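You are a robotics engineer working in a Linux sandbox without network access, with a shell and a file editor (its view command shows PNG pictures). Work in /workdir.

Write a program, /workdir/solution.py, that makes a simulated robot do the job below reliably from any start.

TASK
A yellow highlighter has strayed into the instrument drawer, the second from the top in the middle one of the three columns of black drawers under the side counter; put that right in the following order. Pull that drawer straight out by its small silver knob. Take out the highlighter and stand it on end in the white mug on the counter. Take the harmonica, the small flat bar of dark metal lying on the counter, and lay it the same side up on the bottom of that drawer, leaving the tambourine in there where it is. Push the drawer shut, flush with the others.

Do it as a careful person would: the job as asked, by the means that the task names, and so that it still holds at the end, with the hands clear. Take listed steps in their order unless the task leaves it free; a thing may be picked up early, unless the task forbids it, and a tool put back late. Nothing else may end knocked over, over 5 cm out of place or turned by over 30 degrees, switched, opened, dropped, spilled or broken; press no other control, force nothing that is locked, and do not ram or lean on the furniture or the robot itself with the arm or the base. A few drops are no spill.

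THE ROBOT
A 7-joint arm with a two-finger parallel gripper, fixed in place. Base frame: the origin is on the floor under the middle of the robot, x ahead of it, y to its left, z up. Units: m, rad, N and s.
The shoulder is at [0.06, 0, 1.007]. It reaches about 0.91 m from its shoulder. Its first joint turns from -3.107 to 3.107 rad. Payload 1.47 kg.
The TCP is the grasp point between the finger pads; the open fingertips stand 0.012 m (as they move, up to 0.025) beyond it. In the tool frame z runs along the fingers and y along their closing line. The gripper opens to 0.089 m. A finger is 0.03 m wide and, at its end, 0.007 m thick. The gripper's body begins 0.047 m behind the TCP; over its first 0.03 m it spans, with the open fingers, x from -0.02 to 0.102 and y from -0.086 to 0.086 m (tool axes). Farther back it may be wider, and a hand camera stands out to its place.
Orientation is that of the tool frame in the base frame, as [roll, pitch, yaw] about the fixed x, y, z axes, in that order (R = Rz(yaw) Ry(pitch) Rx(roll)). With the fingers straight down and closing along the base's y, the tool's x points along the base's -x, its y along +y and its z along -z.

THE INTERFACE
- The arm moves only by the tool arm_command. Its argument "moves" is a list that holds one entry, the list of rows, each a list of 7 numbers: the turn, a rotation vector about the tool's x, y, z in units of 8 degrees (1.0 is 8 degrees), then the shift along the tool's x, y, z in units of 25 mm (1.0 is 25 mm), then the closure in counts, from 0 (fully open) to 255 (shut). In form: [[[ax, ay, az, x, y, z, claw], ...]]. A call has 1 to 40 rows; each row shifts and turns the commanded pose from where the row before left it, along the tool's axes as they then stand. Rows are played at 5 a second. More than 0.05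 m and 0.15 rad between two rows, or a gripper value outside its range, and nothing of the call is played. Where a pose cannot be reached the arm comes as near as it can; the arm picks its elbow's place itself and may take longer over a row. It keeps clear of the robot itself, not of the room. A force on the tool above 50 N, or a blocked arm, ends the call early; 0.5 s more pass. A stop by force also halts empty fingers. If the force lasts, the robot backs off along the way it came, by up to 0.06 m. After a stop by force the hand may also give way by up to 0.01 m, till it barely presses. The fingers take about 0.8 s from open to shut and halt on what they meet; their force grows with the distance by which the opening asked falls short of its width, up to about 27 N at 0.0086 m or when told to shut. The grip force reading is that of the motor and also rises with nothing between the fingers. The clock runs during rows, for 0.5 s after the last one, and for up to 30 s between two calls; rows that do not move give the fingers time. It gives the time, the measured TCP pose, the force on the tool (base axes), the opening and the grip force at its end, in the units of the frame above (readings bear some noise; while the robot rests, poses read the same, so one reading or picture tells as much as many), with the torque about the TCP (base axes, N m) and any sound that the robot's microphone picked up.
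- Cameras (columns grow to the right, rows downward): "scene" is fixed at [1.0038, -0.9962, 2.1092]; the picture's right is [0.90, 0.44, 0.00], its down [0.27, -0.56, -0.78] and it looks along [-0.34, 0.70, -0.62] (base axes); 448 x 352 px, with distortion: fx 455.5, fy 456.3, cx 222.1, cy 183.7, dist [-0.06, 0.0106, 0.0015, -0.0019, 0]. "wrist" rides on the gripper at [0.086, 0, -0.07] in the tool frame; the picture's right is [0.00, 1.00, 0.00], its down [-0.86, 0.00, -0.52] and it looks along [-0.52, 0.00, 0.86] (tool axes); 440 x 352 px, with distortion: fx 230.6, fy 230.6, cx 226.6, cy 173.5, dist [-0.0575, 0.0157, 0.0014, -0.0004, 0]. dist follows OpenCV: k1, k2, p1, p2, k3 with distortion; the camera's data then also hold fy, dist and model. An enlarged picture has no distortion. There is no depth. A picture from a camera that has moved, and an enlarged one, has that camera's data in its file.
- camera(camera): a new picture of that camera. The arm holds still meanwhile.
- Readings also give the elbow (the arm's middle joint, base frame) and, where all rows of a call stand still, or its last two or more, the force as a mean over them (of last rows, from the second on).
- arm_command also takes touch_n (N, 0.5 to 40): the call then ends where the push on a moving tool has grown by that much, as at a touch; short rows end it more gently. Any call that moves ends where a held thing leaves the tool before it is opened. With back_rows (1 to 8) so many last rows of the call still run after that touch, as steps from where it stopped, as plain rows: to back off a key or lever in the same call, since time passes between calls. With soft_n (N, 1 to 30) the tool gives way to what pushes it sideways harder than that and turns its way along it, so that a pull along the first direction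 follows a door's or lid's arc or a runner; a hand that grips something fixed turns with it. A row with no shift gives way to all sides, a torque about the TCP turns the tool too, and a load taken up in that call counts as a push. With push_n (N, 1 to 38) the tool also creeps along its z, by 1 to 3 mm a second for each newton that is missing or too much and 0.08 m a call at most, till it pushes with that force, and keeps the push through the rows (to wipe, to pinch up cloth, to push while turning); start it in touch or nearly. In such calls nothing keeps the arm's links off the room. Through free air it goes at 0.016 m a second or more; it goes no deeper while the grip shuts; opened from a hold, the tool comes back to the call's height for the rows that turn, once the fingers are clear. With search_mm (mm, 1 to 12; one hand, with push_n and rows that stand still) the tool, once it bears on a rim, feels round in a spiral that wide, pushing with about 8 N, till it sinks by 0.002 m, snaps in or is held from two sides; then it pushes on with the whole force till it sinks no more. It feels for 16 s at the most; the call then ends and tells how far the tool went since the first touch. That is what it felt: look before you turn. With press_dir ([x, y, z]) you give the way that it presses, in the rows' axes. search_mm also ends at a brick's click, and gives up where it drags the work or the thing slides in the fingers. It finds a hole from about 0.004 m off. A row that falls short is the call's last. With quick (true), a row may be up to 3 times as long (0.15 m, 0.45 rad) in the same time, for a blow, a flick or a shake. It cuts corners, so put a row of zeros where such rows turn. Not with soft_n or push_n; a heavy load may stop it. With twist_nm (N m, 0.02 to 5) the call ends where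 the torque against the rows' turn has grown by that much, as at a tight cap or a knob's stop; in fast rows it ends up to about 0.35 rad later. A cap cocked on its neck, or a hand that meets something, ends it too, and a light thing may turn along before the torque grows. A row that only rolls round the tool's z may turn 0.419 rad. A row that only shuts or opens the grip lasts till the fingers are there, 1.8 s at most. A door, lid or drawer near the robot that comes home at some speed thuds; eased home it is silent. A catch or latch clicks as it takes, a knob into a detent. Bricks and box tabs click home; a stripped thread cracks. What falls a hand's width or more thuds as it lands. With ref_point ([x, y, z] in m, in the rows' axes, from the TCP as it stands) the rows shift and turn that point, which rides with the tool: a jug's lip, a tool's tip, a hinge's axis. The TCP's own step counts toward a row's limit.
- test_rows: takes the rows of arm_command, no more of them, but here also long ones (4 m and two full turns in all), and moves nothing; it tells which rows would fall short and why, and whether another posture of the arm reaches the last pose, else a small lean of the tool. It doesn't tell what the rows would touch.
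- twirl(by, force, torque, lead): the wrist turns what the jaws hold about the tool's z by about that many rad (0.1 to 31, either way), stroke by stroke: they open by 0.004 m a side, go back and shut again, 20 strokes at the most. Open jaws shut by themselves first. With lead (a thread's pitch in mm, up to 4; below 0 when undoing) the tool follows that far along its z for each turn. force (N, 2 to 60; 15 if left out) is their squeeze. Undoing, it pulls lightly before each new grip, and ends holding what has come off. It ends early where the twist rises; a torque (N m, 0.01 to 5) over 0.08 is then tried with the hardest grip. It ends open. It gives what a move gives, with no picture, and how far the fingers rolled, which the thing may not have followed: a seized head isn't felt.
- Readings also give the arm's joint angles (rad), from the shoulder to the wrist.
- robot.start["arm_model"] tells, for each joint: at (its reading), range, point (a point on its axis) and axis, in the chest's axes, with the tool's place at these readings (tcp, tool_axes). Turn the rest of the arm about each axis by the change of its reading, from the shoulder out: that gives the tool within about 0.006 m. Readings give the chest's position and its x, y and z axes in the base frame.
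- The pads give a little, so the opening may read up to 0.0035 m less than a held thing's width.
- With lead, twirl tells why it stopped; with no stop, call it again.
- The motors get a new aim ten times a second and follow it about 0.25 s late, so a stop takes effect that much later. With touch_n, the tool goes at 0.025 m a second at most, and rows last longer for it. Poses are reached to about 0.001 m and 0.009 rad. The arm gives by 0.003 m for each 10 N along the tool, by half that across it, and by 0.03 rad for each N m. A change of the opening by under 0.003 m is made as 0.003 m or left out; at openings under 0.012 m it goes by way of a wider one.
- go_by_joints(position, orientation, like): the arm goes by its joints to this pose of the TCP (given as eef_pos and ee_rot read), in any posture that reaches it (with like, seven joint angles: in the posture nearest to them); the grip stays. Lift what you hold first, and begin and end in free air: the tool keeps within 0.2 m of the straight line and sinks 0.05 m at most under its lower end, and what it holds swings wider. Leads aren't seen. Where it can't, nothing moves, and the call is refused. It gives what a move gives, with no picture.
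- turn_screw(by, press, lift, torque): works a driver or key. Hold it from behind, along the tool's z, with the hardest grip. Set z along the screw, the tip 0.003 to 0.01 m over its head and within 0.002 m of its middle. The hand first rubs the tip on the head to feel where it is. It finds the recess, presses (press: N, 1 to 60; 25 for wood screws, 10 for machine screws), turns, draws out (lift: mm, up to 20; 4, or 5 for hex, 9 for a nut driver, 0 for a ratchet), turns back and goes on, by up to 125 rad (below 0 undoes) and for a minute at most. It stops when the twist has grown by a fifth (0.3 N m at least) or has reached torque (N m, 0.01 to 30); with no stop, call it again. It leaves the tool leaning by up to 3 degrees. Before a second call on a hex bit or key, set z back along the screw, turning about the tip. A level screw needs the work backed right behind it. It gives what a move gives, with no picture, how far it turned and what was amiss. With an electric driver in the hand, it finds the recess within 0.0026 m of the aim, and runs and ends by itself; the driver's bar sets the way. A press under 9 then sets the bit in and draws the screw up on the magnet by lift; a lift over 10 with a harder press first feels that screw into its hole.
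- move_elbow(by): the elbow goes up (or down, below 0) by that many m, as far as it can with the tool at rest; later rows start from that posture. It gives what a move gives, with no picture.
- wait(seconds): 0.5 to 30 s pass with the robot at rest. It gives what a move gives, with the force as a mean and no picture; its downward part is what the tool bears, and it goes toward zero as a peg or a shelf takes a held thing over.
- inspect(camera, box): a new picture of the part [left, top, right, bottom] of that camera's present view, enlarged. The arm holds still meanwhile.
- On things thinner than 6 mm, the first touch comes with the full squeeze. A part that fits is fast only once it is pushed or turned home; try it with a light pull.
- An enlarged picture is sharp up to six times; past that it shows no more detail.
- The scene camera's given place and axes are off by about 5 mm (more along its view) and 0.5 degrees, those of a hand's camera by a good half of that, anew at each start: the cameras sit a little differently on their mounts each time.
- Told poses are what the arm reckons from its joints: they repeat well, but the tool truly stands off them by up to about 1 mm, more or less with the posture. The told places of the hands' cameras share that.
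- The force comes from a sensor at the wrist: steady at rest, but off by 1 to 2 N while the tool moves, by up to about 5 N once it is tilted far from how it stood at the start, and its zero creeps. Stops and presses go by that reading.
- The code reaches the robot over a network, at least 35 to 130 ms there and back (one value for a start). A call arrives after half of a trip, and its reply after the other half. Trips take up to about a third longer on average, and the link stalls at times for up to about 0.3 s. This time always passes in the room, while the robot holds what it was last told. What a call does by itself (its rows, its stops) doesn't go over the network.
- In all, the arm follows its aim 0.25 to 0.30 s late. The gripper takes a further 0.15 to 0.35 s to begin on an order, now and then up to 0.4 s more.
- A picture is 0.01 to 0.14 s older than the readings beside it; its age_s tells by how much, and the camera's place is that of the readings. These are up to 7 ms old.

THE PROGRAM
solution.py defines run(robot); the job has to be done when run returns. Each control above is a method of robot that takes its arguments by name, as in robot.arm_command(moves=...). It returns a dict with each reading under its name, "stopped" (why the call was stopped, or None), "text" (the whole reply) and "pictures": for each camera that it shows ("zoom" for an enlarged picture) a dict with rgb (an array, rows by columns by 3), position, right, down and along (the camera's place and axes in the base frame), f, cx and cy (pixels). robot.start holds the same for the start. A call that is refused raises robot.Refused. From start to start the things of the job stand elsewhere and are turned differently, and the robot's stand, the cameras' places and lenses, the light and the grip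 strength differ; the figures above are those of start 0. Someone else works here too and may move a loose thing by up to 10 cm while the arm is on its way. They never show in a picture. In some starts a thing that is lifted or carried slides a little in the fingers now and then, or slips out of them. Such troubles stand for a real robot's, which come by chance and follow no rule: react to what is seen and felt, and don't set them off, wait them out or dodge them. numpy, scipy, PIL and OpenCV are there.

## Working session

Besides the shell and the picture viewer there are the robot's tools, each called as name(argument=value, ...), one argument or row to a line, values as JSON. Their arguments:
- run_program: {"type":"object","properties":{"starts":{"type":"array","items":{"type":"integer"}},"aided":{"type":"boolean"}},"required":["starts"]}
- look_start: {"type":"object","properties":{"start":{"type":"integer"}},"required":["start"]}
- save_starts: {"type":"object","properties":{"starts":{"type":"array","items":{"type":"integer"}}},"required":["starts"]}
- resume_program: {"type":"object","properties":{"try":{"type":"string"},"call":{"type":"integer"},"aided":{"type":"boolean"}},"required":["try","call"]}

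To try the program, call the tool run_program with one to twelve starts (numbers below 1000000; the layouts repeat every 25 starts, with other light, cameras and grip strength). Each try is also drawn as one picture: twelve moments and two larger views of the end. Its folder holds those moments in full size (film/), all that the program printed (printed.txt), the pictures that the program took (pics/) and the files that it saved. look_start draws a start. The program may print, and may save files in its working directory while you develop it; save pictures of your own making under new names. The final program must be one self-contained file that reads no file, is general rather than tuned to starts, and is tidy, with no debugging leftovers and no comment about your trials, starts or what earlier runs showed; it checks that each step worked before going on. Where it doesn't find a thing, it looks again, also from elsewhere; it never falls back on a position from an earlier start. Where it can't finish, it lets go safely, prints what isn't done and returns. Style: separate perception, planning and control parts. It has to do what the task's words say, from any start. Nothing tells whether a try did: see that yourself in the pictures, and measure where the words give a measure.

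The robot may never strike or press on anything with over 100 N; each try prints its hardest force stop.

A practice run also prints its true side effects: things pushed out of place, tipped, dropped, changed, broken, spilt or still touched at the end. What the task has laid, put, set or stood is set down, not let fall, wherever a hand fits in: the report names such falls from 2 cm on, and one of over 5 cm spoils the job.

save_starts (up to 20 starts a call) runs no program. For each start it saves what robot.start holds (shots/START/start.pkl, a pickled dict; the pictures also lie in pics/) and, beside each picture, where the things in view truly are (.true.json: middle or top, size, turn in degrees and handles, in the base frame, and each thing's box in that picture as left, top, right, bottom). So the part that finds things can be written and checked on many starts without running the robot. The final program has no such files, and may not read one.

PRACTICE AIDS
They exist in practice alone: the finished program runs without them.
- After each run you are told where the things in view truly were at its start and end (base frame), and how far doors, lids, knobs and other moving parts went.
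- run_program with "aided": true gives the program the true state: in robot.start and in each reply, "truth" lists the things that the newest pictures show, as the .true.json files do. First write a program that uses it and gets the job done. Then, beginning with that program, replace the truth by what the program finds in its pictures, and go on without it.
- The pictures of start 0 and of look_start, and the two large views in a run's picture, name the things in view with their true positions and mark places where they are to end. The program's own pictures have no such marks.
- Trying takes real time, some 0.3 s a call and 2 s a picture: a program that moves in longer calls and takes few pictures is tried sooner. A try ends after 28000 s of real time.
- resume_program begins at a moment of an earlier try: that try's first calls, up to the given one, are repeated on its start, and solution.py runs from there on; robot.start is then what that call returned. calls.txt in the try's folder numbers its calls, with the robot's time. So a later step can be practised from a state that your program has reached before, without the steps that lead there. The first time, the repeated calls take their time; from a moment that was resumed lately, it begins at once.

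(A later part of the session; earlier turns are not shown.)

run_program(
  starts=[15,16,17,18,19,20,21,22,23,24],
  aided=false,
)

```text
start 15: the program ran to its end; ended at 223 s after 93 calls; force stops 0; side effects: none; picture: runs/022_start15/film.png
truly, at the start (base frame, m): centre second drawer middle [0.674, 0.363, 0.547], slid to 0.0 (shut 0.0, open 0.26); mug middle [0.512, 0.603, 0.927], turned -3.0 degrees; harmonica middle [0.328, 0.526, 0.89], turned 136.0 degrees; lid middle [0.656, 0.28, 1.137], turned -45.0 degrees
truly, at the end (base frame, m): centre second drawer middle [0.674, 0.363, 0.547], slid to -0.0 (shut 0.0, open 0.26); highlighter middle [0.497, 0.606, 0.955], turned 48.0 degrees; mug middle [0.512, 0.603, 0.927], turned -3.0 degrees; harmonica middle [0.621, 0.405, 0.514], turned 45.0 degrees; water jug middle [0.655, 0.282, 1.01], turned -45.0 degrees; microphone channel fader middle [0.738, 0.124, 0.939], slid to -0.0 (shut 0.0, open 0.056); guitar channel fader middle [0.761, 0.103, 0.939], slid to -0.0 (shut 0.0, open 0.056); keys channel fader middle [0.784, 0.083, 0.939], slid to -0.0 (shut 0.0, open 0.056); lid middle [0.656, 0.28, 1.137], turned -45.0 degrees; centre first drawer middle [0.675, 0.363, 0.725], slid to 0.0 (shut 0.0, open 0.26); computer channel fader middle [0.807, 0.062, 0.939], slid to -0.0 (shut 0.0, open 0.056); microphone cable middle [0.79, 0.232, 1.023]; guitar pan knob middle [0.824, 0.172, 0.951], turned to 135.0 degrees (shut 0.0, open 270.0); microphone send knob middle [0.822, 0.216, 0.957], turned to 135.0 degrees (shut 0.0, open 270.0); aux channel fader middle [0.83, 0.041, 0.939], slid to -0.0 (shut 0.0, open 0.056); pick jar middle [0.801, 0.314, 0.905], turned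 -45.0 degrees
truly, parts that move: centre second drawer slides from 0 (shut) to 260 (open) mm: 0 at the start, 0 to 260 on the way, -0 at the end; microphone channel fader slides from 0 (shut) to 56 (open) mm: -0 at the start, -0 to -0 on the way, -0 at the end; guitar channel fader slides from 0 (shut) to 56 (open) mm: -0 at the start, -0 to -0 on the way, -0 at the end; keys channel fader slides from 0 (shut) to 56 (open) mm: -0 at the start, -0 to -0 on the way, -0 at the end; centre first drawer slides from 0 (shut) to 260 (open) mm: 0 at the start, 0 to 0 on the way, 0 at the end; microphone pan knob turns from 0 (shut) to 270 (open) degrees: 135 at the start, 135 to 135 on the way, 135 at the end; computer channel fader slides from 0 (shut) to 56 (open) mm: -0 at the start, -0 to -0 on the way, -0 at the end; guitar pan knob turns from 0 (shut) to 270 (open) degrees: 135 at the start, 135 to 135 on the way, 135 at the end
Done: the highlighter stands in the mug, and the harmonica lies in the shut drawer.

start 16: the program ran to its end; ended at 212 s after 91 calls; force stops 0; side effects: none; picture: runs/022_start16/film.png
truly, at the start (base frame, m): centre second drawer middle [0.71, 0.327, 0.547], slid to 0.0 (shut 0.0, open 0.26); mug middle [0.485, 0.608, 0.927], turned 45.0 degrees; harmonica middle [0.546, 0.357, 0.89], turned 28.0 degrees; lid middle [0.691, 0.245, 1.137], turned -45.0 degrees; water jug middle [0.69, 0.246, 1.01], turned -45.0 degrees
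truly, at the end (base frame, m): centre second drawer middle [0.71, 0.327, 0.547], slid to 0.0 (shut 0.0, open 0.26); highlighter middle [0.473, 0.597, 0.955], turned 73.0 degrees; mug middle [0.485, 0.608, 0.927], turned 45.0 degrees; harmonica middle [0.64, 0.402, 0.514], turned 135.0 degrees; water jug middle [0.69, 0.246, 1.01], turned -45.0 degrees; microphone channel fader middle [0.774, 0.089, 0.939], slid to -0.0 (shut 0.0, open 0.056); guitar channel fader middle [0.797, 0.068, 0.939], slid to -0.0 (shut 0.0, open 0.056); keys channel fader middle [0.819, 0.047, 0.939], slid to -0.0 (shut 0.0, open 0.056); lid middle [0.691, 0.245, 1.137], turned -45.0 degrees; computer channel fader middle [0.842, 0.026, 0.939], slid to -0.0 (shut 0.0, open 0.056); centre first drawer middle [0.71, 0.328, 0.725], slid to 0.0 (shut 0.0, open 0.26); microphone cable middle [0.825, 0.197, 1.023]; aux channel fader middle [0.865, 0.005, 0.939], slid to -0.0 (shut 0.0, open 0.056)
truly, parts that move: centre second drawer slides from 0 (shut) to 260 (open) mm: 0 at the start, 0 to 260 on the way, 0 at the end; microphone channel fader slides from 0 (shut) to 56 (open) mm: -0 at the start, -0 to -0 on the way, -0 at the end; guitar channel fader slides from 0 (shut) to 56 (open) mm: -0 at the start, -0 to -0 on the way, -0 at the end; keys channel fader slides from 0 (shut) to 56 (open) mm: -0 at the start, -0 to -0 on the way, -0 at the end; computer channel fader slides from 0 (shut) to 56 (open) mm: -0 at the start, -0 to -0 on the way, -0 at the end; aux channel fader slides from 0 (shut) to 56 (open) mm: -0 at the start, -0 to -0 on the way, -0 at the end; guitar pan knob turns from 0 (shut) to 270 (open) degrees: 135 at the start, 135 to 135 on the way, 135 at the end; keys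 pan knob turns from 0 (shut) to 270 (open) degrees: 135 at the start, 135 to 135 on the way, 135 at the end
Done: the highlighter stands in the mug, and the harmonica lies in the shut drawer.

start 17: the program ran to its end; ended at 215 s after 92 calls; force stops 0; side effects: none; picture: runs/022_start17/film.png
truly, at the start (base frame, m): centre second drawer middle [0.745, 0.292, 0.547], slid to 0.0 (shut 0.0, open 0.26); mug middle [0.621, 0.428, 0.927], turned -80.0 degrees; harmonica middle [0.434, 0.547, 0.89], turned 7.0 degrees
truly, at the end (base frame, m): centre second drawer middle [0.745, 0.292, 0.547], slid to 0.0 (shut 0.0, open 0.26); highlighter middle [0.618, 0.448, 0.955], turned 64.0 degrees; mug middle [0.621, 0.428, 0.927], turned -80.0 degrees; harmonica middle [0.686, 0.341, 0.514], turned -135.0 degrees; water jug middle [0.725, 0.211, 1.01], turned -45.0 degrees; microphone channel fader middle [0.809, 0.054, 0.939], slid to -0.0 (shut 0.0, open 0.056); guitar channel fader middle [0.832, 0.033, 0.939], slid to -0.0 (shut 0.0, open 0.056); keys channel fader middle [0.855, 0.012, 0.939], slid to -0.0 (shut 0.0, open 0.056); computer channel fader middle [0.878, -0.009, 0.939], slid to -0.0 (shut 0.0, open 0.056); centre first drawer middle [0.746, 0.292, 0.725], slid to 0.0 (shut 0.0, open 0.26); microphone cable middle [0.861, 0.162, 1.023]
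truly, parts that move: centre second drawer slides from 0 (shut) to 260 (open) mm: 0 at the start, 0 to 260 on the way, 0 at the end; microphone channel fader slides from 0 (shut) to 56 (open) mm: -0 at the start, -0 to -0 on the way, -0 at the end; guitar channel fader slides from 0 (shut) to 56 (open) mm: -0 at the start, -0 to -0 on the way, -0 at the end; microphone send knob turns from 0 (shut) to 270 (open) degrees: 135 at the start, 135 to 135 on the way, 135 at the end; keys channel fader slides from 0 (shut) to 56 (open) mm: -0 at the start, -0 to -0 on the way, -0 at the end; microphone bass knob turns from 0 (shut) to 270 (open) degrees: 135 at the start, 135 to 135 on the way, 135 at the end; guitar send knob turns from 0 (shut) to 270 (open) degrees: 135 at the start, 135 to 135 on the way, 135 at the end; computer channel fader slides from 0 (shut) to 56 (open) mm: -0 at the start, -0 to -0 on the way, -0 at the end
Done: the highlighter stands in the mug, and the harmonica lies in the shut drawer.

start 18: the program ran to its end; ended at 258 s after 107 calls; force stops 0; side effects: none; picture: runs/022_start18/film.png
truly, at the start (base frame, m): centre second drawer middle [0.71, 0.327, 0.547], slid to 0.0 (shut 0.0, open 0.26); mug middle [0.363, 0.536, 0.927], turned -171.0 degrees; harmonica middle [0.492, 0.499, 0.89], turned -126.0 degrees
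truly, at the end (base frame, m): centre second drawer middle [0.71, 0.327, 0.547], slid to 0.0 (shut 0.0, open 0.26); highlighter middle [0.381, 0.538, 0.955], turned 76.0 degrees; mug middle [0.363, 0.536, 0.927], turned -171.0 degrees; harmonica middle [0.647, 0.368, 0.514], turned -135.0 degrees; water jug middle [0.69, 0.246, 1.01], turned -45.0 degrees; microphone channel fader middle [0.774, 0.089, 0.939], slid to -0.0 (shut 0.0, open 0.056); guitar channel fader middle [0.797, 0.068, 0.939], slid to -0.0 (shut 0.0, open 0.056); keys channel fader middle [0.819, 0.047, 0.939], slid to -0.0 (shut 0.0, open 0.056); lid middle [0.691, 0.245, 1.137], turned -45.0 degrees; computer channel fader middle [0.842, 0.026, 0.939], slid to -0.0 (shut 0.0, open 0.056); centre first drawer middle [0.71, 0.328, 0.725], slid to 0.0 (shut 0.0, open 0.26)
truly, parts that move: centre second drawer slides from 0 (shut) to 260 (open) mm: 0 at the start, 0 to 260 on the way, 0 at the end; corner first drawer slides from 0 (shut) to 260 (open) mm: 0 at the start, 0 to 0 on the way, 0 at the end; centre first drawer slides from 0 (shut) to 260 (open) mm: 0 at the start, 0 to 0 on the way, 0 at the end; microphone channel fader slides from 0 (shut) to 56 (open) mm: -0 at the start, -0 to -0 on the way, -0 at the end; guitar channel fader slides from 0 (shut) to 56 (open) mm: -0 at the start, -0 to -0 on the way, -0 at the end; keys channel fader slides from 0 (shut) to 56 (open) mm: -0 at the start, -0 to -0 on the way, -0 at the end; computer channel fader slides from 0 (shut) to 56 (open) mm: -0 at the start, -0 to -0 on the way, -0 at the end; microphone send knob turns from 0 (shut) to 270 (open) degrees: 135 at the start, 135 to 135 on the way, 135 at the end
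Trying again: the harmonica slipped from the fingers.
Done: the highlighter stands in the mug, and the harmonica lies in the shut drawer.

start 19: the program ran to its end; ended at 263 s after 106 calls; force stops 0; side effects: none; picture: runs/022_start19/film.png
truly, at the start (base frame, m): centre second drawer middle [0.71, 0.327, 0.547], slid to 0.0 (shut 0.0, open 0.26); mug middle [0.416, 0.544, 0.927], turned -117.0 degrees; harmonica middle [0.486, 0.367, 0.89], turned -48.0 degrees
truly, at the end (base frame, m): centre second drawer middle [0.71, 0.327, 0.547], slid to 0.0 (shut 0.0, open 0.26); highlighter middle [0.426, 0.559, 0.955], turned 88.0 degrees; mug middle [0.416, 0.544, 0.927], turned -117.0 degrees; harmonica middle [0.643, 0.358, 0.514], turned -135.0 degrees; water jug middle [0.69, 0.246, 1.01], turned -45.0 degrees; microphone channel fader middle [0.774, 0.089, 0.939], slid to -0.0 (shut 0.0, open 0.056); guitar channel fader middle [0.797, 0.068, 0.939], slid to -0.0 (shut 0.0, open 0.056); keys channel fader middle [0.819, 0.047, 0.939], slid to -0.0 (shut 0.0, open 0.056); lid middle [0.692, 0.245, 1.137], turned -45.0 degrees; computer channel fader middle [0.842, 0.026, 0.939], slid to -0.0 (shut 0.0, open 0.056); microphone pan knob middle [0.837, 0.158, 0.951], turned to 135.0 degrees (shut 0.0, open 270.0); centre first drawer middle [0.711, 0.328, 0.725], slid to 0.0 (shut 0.0, open 0.26); microphone cable middle [0.825, 0.197, 1.023]; guitar pan knob middle [0.86, 0.137, 0.951], turned to 135.0 degrees (shut 0.0, open 270.0); aux channel fader middle [0.865, 0.005, 0.939], slid to -0.0 (shut 0.0, open 0.056)
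truly, parts that move: centre second drawer slides from 0 (shut) to 260 (open) mm: 0 at the start, 0 to 260 on the way, 0 at the end; microphone channel fader slides from 0 (shut) to 56 (open) mm: -0 at the start, -0 to -0 on the way, -0 at the end; guitar channel fader slides from 0 (shut) to 56 (open) mm: -0 at the start, -0 to -0 on the way, -0 at the end; keys channel fader slides from 0 (shut) to 56 (open) mm: -0 at the start, -0 to -0 on the way, -0 at the end; microphone pan knob turns from 0 (shut) to 270 (open) degrees: 135 at the start, 135 to 135 on the way, 135 at the end; guitar pan knob turns from 0 (shut) to 270 (open) degrees: 135 at the start, 135 to 135 on the way, 135 at the end; computer channel fader slides from 0 (shut) to 56 (open) mm: -0 at the start, -0 to -0 on the way, -0 at the end; microphone send knob turns from 0 (shut) to 270 (open) degrees: 135 at the start, 135 to 135 on the way, 135 at the end
Trying again: the harmonica slipped from the fingers.
Done: the highlighter stands in the mug, and the harmonica lies in the shut drawer.

start 20: the program ran to its end; ended at 227 s after 91 calls; force stops 0; side effects: none; picture: runs/022_start20/film.png
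truly, at the start (base frame, m): centre second drawer middle [0.71, 0.256, 0.547], slid to 0.0 (shut 0.0, open 0.26); mug middle [0.382, 0.446, 0.927], turned -112.0 degrees; harmonica middle [0.539, 0.414, 0.89], turned 21.0 degrees; lid middle [0.691, 0.174, 1.137], turned -45.0 degrees; water jug middle [0.69, 0.176, 1.01], turned -45.0 degrees
truly, at the end (base frame, m): centre second drawer middle [0.71, 0.256, 0.547], slid to -0.0 (shut 0.0, open 0.26); highlighter middle [0.39, 0.464, 0.955], turned 47.0 degrees; mug middle [0.382, 0.446, 0.927], turned -112.0 degrees; harmonica middle [0.641, 0.331, 0.514], turned 135.0 degrees; water jug middle [0.69, 0.176, 1.01], turned -45.0 degrees; microphone channel fader middle [0.774, 0.018, 0.939], slid to -0.0 (shut 0.0, open 0.056); guitar channel fader middle [0.797, -0.003, 0.939], slid to -0.0 (shut 0.0, open 0.056); keys channel fader middle [0.819, -0.024, 0.939], slid to -0.0 (shut 0.0, open 0.056); lid middle [0.691, 0.174, 1.137], turned -45.0 degrees; computer channel fader middle [0.842, -0.044, 0.939], slid to -0.0 (shut 0.0, open 0.056); microphone pan knob middle [0.837, 0.087, 0.951], turned to 135.0 degrees (shut 0.0, open 270.0); centre first drawer middle [0.71, 0.257, 0.725], slid to 0.0 (shut 0.0, open 0.26); microphone cable middle [0.825, 0.126, 1.023]; guitar pan knob middle [0.86, 0.066, 0.951], turned to 135.0 degrees (shut 0.0, open 270.0)
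truly, parts that move: centre second drawer slides from 0 (shut) to 260 (open) mm: 0 at the start, 0 to 260 on the way, -0 at the end; corner first drawer slides from 0 (shut) to 260 (open) mm: 0 at the start, 0 to 0 on the way, 0 at the end; centre first drawer slides from 0 (shut) to 260 (open) mm: 0 at the start, 0 to 0 on the way, 0 at the end; microphone channel fader slides from 0 (shut) to 56 (open) mm: -0 at the start, -0 to -0 on the way, -0 at the end; guitar channel fader slides from 0 (shut) to 56 (open) mm: -0 at the start, -0 to -0 on the way, -0 at the end; keys channel fader slides from 0 (shut) to 56 (open) mm: -0 at the start, -0 to -0 on the way, -0 at the end; computer channel fader slides from 0 (shut) to 56 (open) mm: -0 at the start, -0 to -0 on the way, -0 at the end; microphone pan knob turns from 0 (shut) to 270 (open) degrees: 135 at the start, 135 to 135 on the way, 135 at the end
Done: the highlighter stands in the mug, and the harmonica lies in the shut drawer.

start 21: the program ran to its end; ended at 235 s after 92 calls; force stops 0; side effects: none; picture: runs/022_start21/film.png
truly, at the start (base frame, m): centre second drawer middle [0.71, 0.327, 0.547], slid to 0.0 (shut 0.0, open 0.26); mug middle [0.412, 0.567, 0.927], turned 97.0 degrees; harmonica middle [0.592, 0.483, 0.89], turned -44.0 degrees; lid middle [0.692, 0.245, 1.137], turned -45.0 degrees
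truly, at the end (base frame, m): centre second drawer middle [0.71, 0.327, 0.547], slid to -0.0 (shut 0.0, open 0.26); highlighter middle [0.416, 0.553, 0.955], turned 110.0 degrees; mug middle [0.412, 0.567, 0.927], turned 97.0 degrees; harmonica middle [0.641, 0.406, 0.514], turned 135.0 degrees; water jug middle [0.69, 0.246, 1.01], turned -45.0 degrees; microphone channel fader middle [0.774, 0.089, 0.939], slid to -0.0 (shut 0.0, open 0.056); guitar channel fader middle [0.797, 0.068, 0.939], slid to -0.0 (shut 0.0, open 0.056); keys channel fader middle [0.819, 0.047, 0.939], slid to -0.0 (shut 0.0, open 0.056); lid middle [0.692, 0.245, 1.137], turned -45.0 degrees; computer channel fader middle [0.842, 0.026, 0.939], slid to -0.0 (shut 0.0, open 0.056); centre first drawer middle [0.711, 0.328, 0.725], slid to 0.0 (shut 0.0, open 0.26); microphone cable middle [0.825, 0.197, 1.023]; aux channel fader middle [0.865, 0.005, 0.939], slid to -0.0 (shut 0.0, open 0.056)
truly, parts that move: centre second drawer slides from 0 (shut) to 260 (open) mm: 0 at the start, 0 to 260 on the way, -0 at the end; microphone channel fader slides from 0 (shut) to 56 (open) mm: -0 at the start, -0 to -0 on the way, -0 at the end; guitar channel fader slides from 0 (shut) to 56 (open) mm: -0 at the start, -0 to -0 on the way, -0 at the end; keys channel fader slides from 0 (shut) to 56 (open) mm: -0 at the start, -0 to -0 on the way, -0 at the end; computer channel fader slides from 0 (shut) to 56 (open) mm: -0 at the start, -0 to -0 on the way, -0 at the end; centre first drawer slides from 0 (shut) to 260 (open) mm: 0 at the start, 0 to 0 on the way, 0 at the end; desk lamp button slides from 0 (shut) to 2 (open) mm: -0 at the start, -0 to -0 on the way, -0 at the end; corner first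 drawer slides from 0 (shut) to 260 (open) mm: 0 at the start, 0 to 0 on the way, 0 at the end
Done: the highlighter stands in the mug, and the harmonica lies in the shut drawer.

start 22: the program ran to its end; ended at 226 s after 95 calls; force stops 0; side effects: none; picture: runs/022_start22/film.png
truly, at the start (base frame, m): centre second drawer middle [0.71, 0.327, 0.547], slid to 0.0 (shut 0.0, open 0.26); mug middle [0.362, 0.539, 0.927], turned 132.0 degrees; harmonica middle [0.55, 0.577, 0.89], turned -157.0 degrees; lid middle [0.691, 0.245, 1.137], turned -45.0 degrees
truly, at the end (base frame, m): centre second drawer middle [0.71, 0.327, 0.547], slid to -0.0 (shut 0.0, open 0.26); highlighter middle [0.374, 0.527, 0.955], turned 61.0 degrees; mug middle [0.362, 0.539, 0.927], turned 132.0 degrees; harmonica middle [0.637, 0.384, 0.514], turned -45.0 degrees; water jug middle [0.69, 0.246, 1.01], turned -45.0 degrees; microphone channel fader middle [0.774, 0.089, 0.939], slid to -0.0 (shut 0.0, open 0.056); guitar channel fader middle [0.797, 0.068, 0.939], slid to -0.0 (shut 0.0, open 0.056); keys channel fader middle [0.819, 0.047, 0.939], slid to -0.0 (shut 0.0, open 0.056); lid middle [0.691, 0.245, 1.137], turned -45.0 degrees; computer channel fader middle [0.842, 0.026, 0.939], slid to -0.0 (shut 0.0, open 0.056); centre first drawer middle [0.71, 0.328, 0.725], slid to 0.0 (shut 0.0, open 0.26); microphone cable middle [0.825, 0.197, 1.023]
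truly, parts that move: centre second drawer slides from 0 (shut) to 260 (open) mm: 0 at the start, 0 to 260 on the way, -0 at the end; guitar channel fader slides from 0 (shut) to 56 (open) mm: -0 at the start, -0 to -0 on the way, -0 at the end; microphone channel fader slides from 0 (shut) to 56 (open) mm: -0 at the start, -0 to -0 on the way, -0 at the end; keys channel fader slides from 0 (shut) to 56 (open) mm: -0 at the start, -0 to -0 on the way, -0 at the end; computer channel fader slides from 0 (shut) to 56 (open) mm: -0 at the start, -0 to -0 on the way, -0 at the end; aux channel fader slides from 0 (shut) to 56 (open) mm: -0 at the start, -0 to -0 on the way, -0 at the end; effects channel fader slides from 0 (shut) to 56 (open) mm: -0 at the start, -0 to -0 on the way, -0 at the end; main fader slides from 0 (shut) to 56 (open) mm: -0 at the start, -0 to -0 on the way, -0 at the end
Done: the highlighter stands in the mug, and the harmonica lies in the shut drawer.

start 23: the program ran to its end; ended at 205 s after 92 calls; force stops 0; side effects: none; picture: runs/022_start23/film.png
truly, at the start (base frame, m): centre second drawer middle [0.639, 0.327, 0.547], slid to 0.0 (shut 0.0, open 0.26); mug middle [0.44, 0.684, 0.927], turned 74.0 degrees; harmonica middle [0.495, 0.567, 0.89], turned 176.0 degrees; lid middle [0.621, 0.245, 1.137], turned -45.0 degrees; water jug middle [0.619, 0.246, 1.01], turned -45.0 degrees; microphone channel fader middle [0.703, 0.089, 0.939], slid to -0.0 (shut 0.0, open 0.056); microphone cable middle [0.755, 0.197, 1.023]; guitar channel fader middle [0.726, 0.068, 0.939], slid to -0.0 (shut 0.0, open 0.056); keys channel fader middle [0.749, 0.047, 0.939], slid to -0.0 (shut 0.0, open 0.056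); microphone pan knob middle [0.766, 0.158, 0.951], turned to 135.0 degrees (shut 0.0, open 270.0)
truly, at the end (base frame, m): centre second drawer middle [0.639, 0.327, 0.547], slid to -0.0 (shut 0.0, open 0.26); highlighter middle [0.433, 0.669, 0.955], turned 71.0 degrees; mug middle [0.44, 0.684, 0.927], turned 74.0 degrees; harmonica middle [0.587, 0.401, 0.514], turned -135.0 degrees; water jug middle [0.619, 0.246, 1.01], turned -45.0 degrees; microphone channel fader middle [0.703, 0.089, 0.939], slid to -0.0 (shut 0.0, open 0.056); guitar channel fader middle [0.726, 0.068, 0.939], slid to -0.0 (shut 0.0, open 0.056); keys channel fader middle [0.749, 0.047, 0.939], slid to -0.0 (shut 0.0, open 0.056); lid middle [0.621, 0.245, 1.137], turned -45.0 degrees; computer channel fader middle [0.772, 0.026, 0.939], slid to -0.0 (shut 0.0, open 0.056); microphone pan knob middle [0.766, 0.158, 0.951], turned to 135.0 degrees (shut 0.0, open 270.0); centre first drawer middle [0.64, 0.328, 0.725], slid to 0.0 (shut 0.0, open 0.26)
truly, parts that move: centre second drawer slides from 0 (shut) to 260 (open) mm: 0 at the start, 0 to 260 on the way, -0 at the end; microphone channel fader slides from 0 (shut) to 56 (open) mm: -0 at the start, -0 to -0 on the way, -0 at the end; guitar channel fader slides from 0 (shut) to 56 (open) mm: -0 at the start, -0 to -0 on the way, -0 at the end; keys channel fader slides from 0 (shut) to 56 (open) mm: -0 at the start, -0 to -0 on the way, -0 at the end; microphone pan knob turns from 0 (shut) to 270 (open) degrees: 135 at the start, 135 to 135 on the way, 135 at the end; centre first drawer slides from 0 (shut) to 260 (open) mm: 0 at the start, 0 to 0 on the way, 0 at the end; computer channel fader slides from 0 (shut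) to 56 (open) mm: -0 at the start, -0 to -0 on the way, -0 at the end; guitar pan knob turns from 0 (shut) to 270 (open) degrees: 135 at the start, 135 to 135 on the way, 135 at the end
Done: the highlighter stands in the mug, and the harmonica lies in the shut drawer.

start 24: the program ran to its end; ended at 207 s after 89 calls; force stops 0; side effects: none; picture: runs/022_start24/film.png
truly, at the start (base frame, m): centre second drawer middle [0.733, -0.271, 0.547], slid to 0.0 (shut 0.0, open 0.26); mug middle [0.794, 0.051, 0.927], turned -116.0 degrees; harmonica middle [0.658, -0.125, 0.89], turned -33.0 degrees; lid middle [0.662, -0.316, 1.137], turned -90.0 degrees; water jug middle [0.662, -0.314, 1.01], turned -90.0 degrees; microphone channel fader middle [0.61, -0.484, 0.939], slid to -0.0 (shut 0.0, open 0.056); guitar channel fader middle [0.611, -0.515, 0.939], slid to -0.0 (shut 0.0, open 0.056)
truly, at the end (base frame, m): centre second drawer middle [0.733, -0.271, 0.547], slid to 0.0 (shut 0.0, open 0.26); highlighter middle [0.805, 0.067, 0.955], turned 17.0 degrees; mug middle [0.794, 0.051, 0.927], turned -116.0 degrees; harmonica middle [0.795, -0.18, 0.514], turned 0.0 degrees; water jug middle [0.662, -0.314, 1.01], turned -90.0 degrees; microphone channel fader middle [0.61, -0.484, 0.939], slid to -0.0 (shut 0.0, open 0.056); guitar channel fader middle [0.611, -0.515, 0.939], slid to -0.0 (shut 0.0, open 0.056); keys channel fader middle [0.612, -0.546, 0.939], slid to -0.0 (shut 0.0, open 0.056); lid middle [0.662, -0.316, 1.137], turned -90.0 degrees; computer channel fader middle [0.614, -0.577, 0.939], slid to -0.0 (shut 0.0, open 0.056); centre first drawer middle [0.734, -0.271, 0.725], slid to 0.0 (shut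 0.0, open 0.26); microphone cable middle [0.723, -0.445, 1.023]
truly, parts that move: centre second drawer slides from 0 (shut) to 260 (open) mm: 0 at the start, 0 to 260 on the way, 0 at the end; microphone channel fader slides from 0 (shut) to 56 (open) mm: -0 at the start, -0 to -0 on the way, -0 at the end; guitar channel fader slides from 0 (shut) to 56 (open) mm: -0 at the start, -0 to -0 on the way, -0 at the end; keys channel fader slides from 0 (shut) to 56 (open) mm: -0 at the start, -0 to -0 on the way, -0 at the end; centre first drawer slides from 0 (shut) to 260 (open) mm: 0 at the start, 0 to 0 on the way, 0 at the end; microphone pan knob turns from 0 (shut) to 270 (open) degrees: 135 at the start, 135 to 135 on the way, 135 at the end; computer channel fader slides from 0 (shut) to 56 (open) mm: -0 at the start, -0 to -0 on the way, -0 at the end; microphone send knob turns from 0 (shut) to 270 (open) degrees: 135 at the start, 135 to 135 on the way, 135 at the end
Done: the highlighter stands in the mug, and the harmonica lies in the shut drawer.
```

```bash
cd /workdir; cp solution.py dev/final_v1.py; ls runs/022_start18 runs/022_start18/pics | tr '\n' ' '; cat > dev/t41.py <<'EOF'
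import glob,cv2,numpy as np,sys,re,json
cells=[]
for d in sorted(glob.glob(f'/workdir/runs/{sys.argv[1]}*')):
    z=sorted(glob.glob(d+'/pics/*zoom*.png'))
    # first zoom at the harmonica = the last zoom before the drawer is opened; the last zoom = harmonica in the drawer
    num=lambda f:int(re.findall(r'(\d+)_',f.split('/')[-1])[0])
    first=[a for a,b in zip(z,z[1:]) if num(b)-num(a)>12][0]
    ims=[cv2.resize(cv2.imread(f),(380,300)) for f in (first,z[-1])]
    ims[1]=np.clip(ims[1]*1.3,0,255).astype(np.uint8)
    c=np.vstack(ims); cv2.putText(c,d.split('_')[-1],(5,20),0,.7,(0,255,0),2); cells.append(c)
n=5 if len(cells)<=10 else 6
while len(cells)%n: cells.append(cells[0]*0)
cv2.imwrite('/workdir/pics/t41.png',np.vstack([np.hstack(cells[i:i+n]) for i in range(0,len(cells),n)]))
EOF
python3 dev/t41.py 022
```

```text
runs/022_start18: calls.txt film film.png pics printed.txt solution.py  runs/022_start18/pics: 000_scene.json 000_scene.png 000_wrist.json 000_wrist.png 005_wrist.json 005_wrist.png 009_wrist.json 009_wrist.png 010_zoom.json 010_zoom.png 014_wrist.json 014_wrist.png 015_zoom.json 015_zoom.png 018_wrist.json 018_wrist.png 019_zoom.json 019_zoom.png 027_wrist.json 027_wrist.png 045_wrist.json 045_wrist.png 048_wrist.json 048_wrist.png 049_zoom.json 049_zoom.png 054_wrist.json 054_wrist.png 066_wrist.json 066_wrist.png 075_wrist.json 075_wrist.png 080_wrist.json 080_wrist.png 090_wrist.json 090_wrist.png 091_zoom.json 091_zoom.png 096_wrist.json 096_wrist.png 116_wrist.json 116_wrist.png 117_zoom.json 117_zoom.png 123_wrist.json 123_wrist.png 
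```

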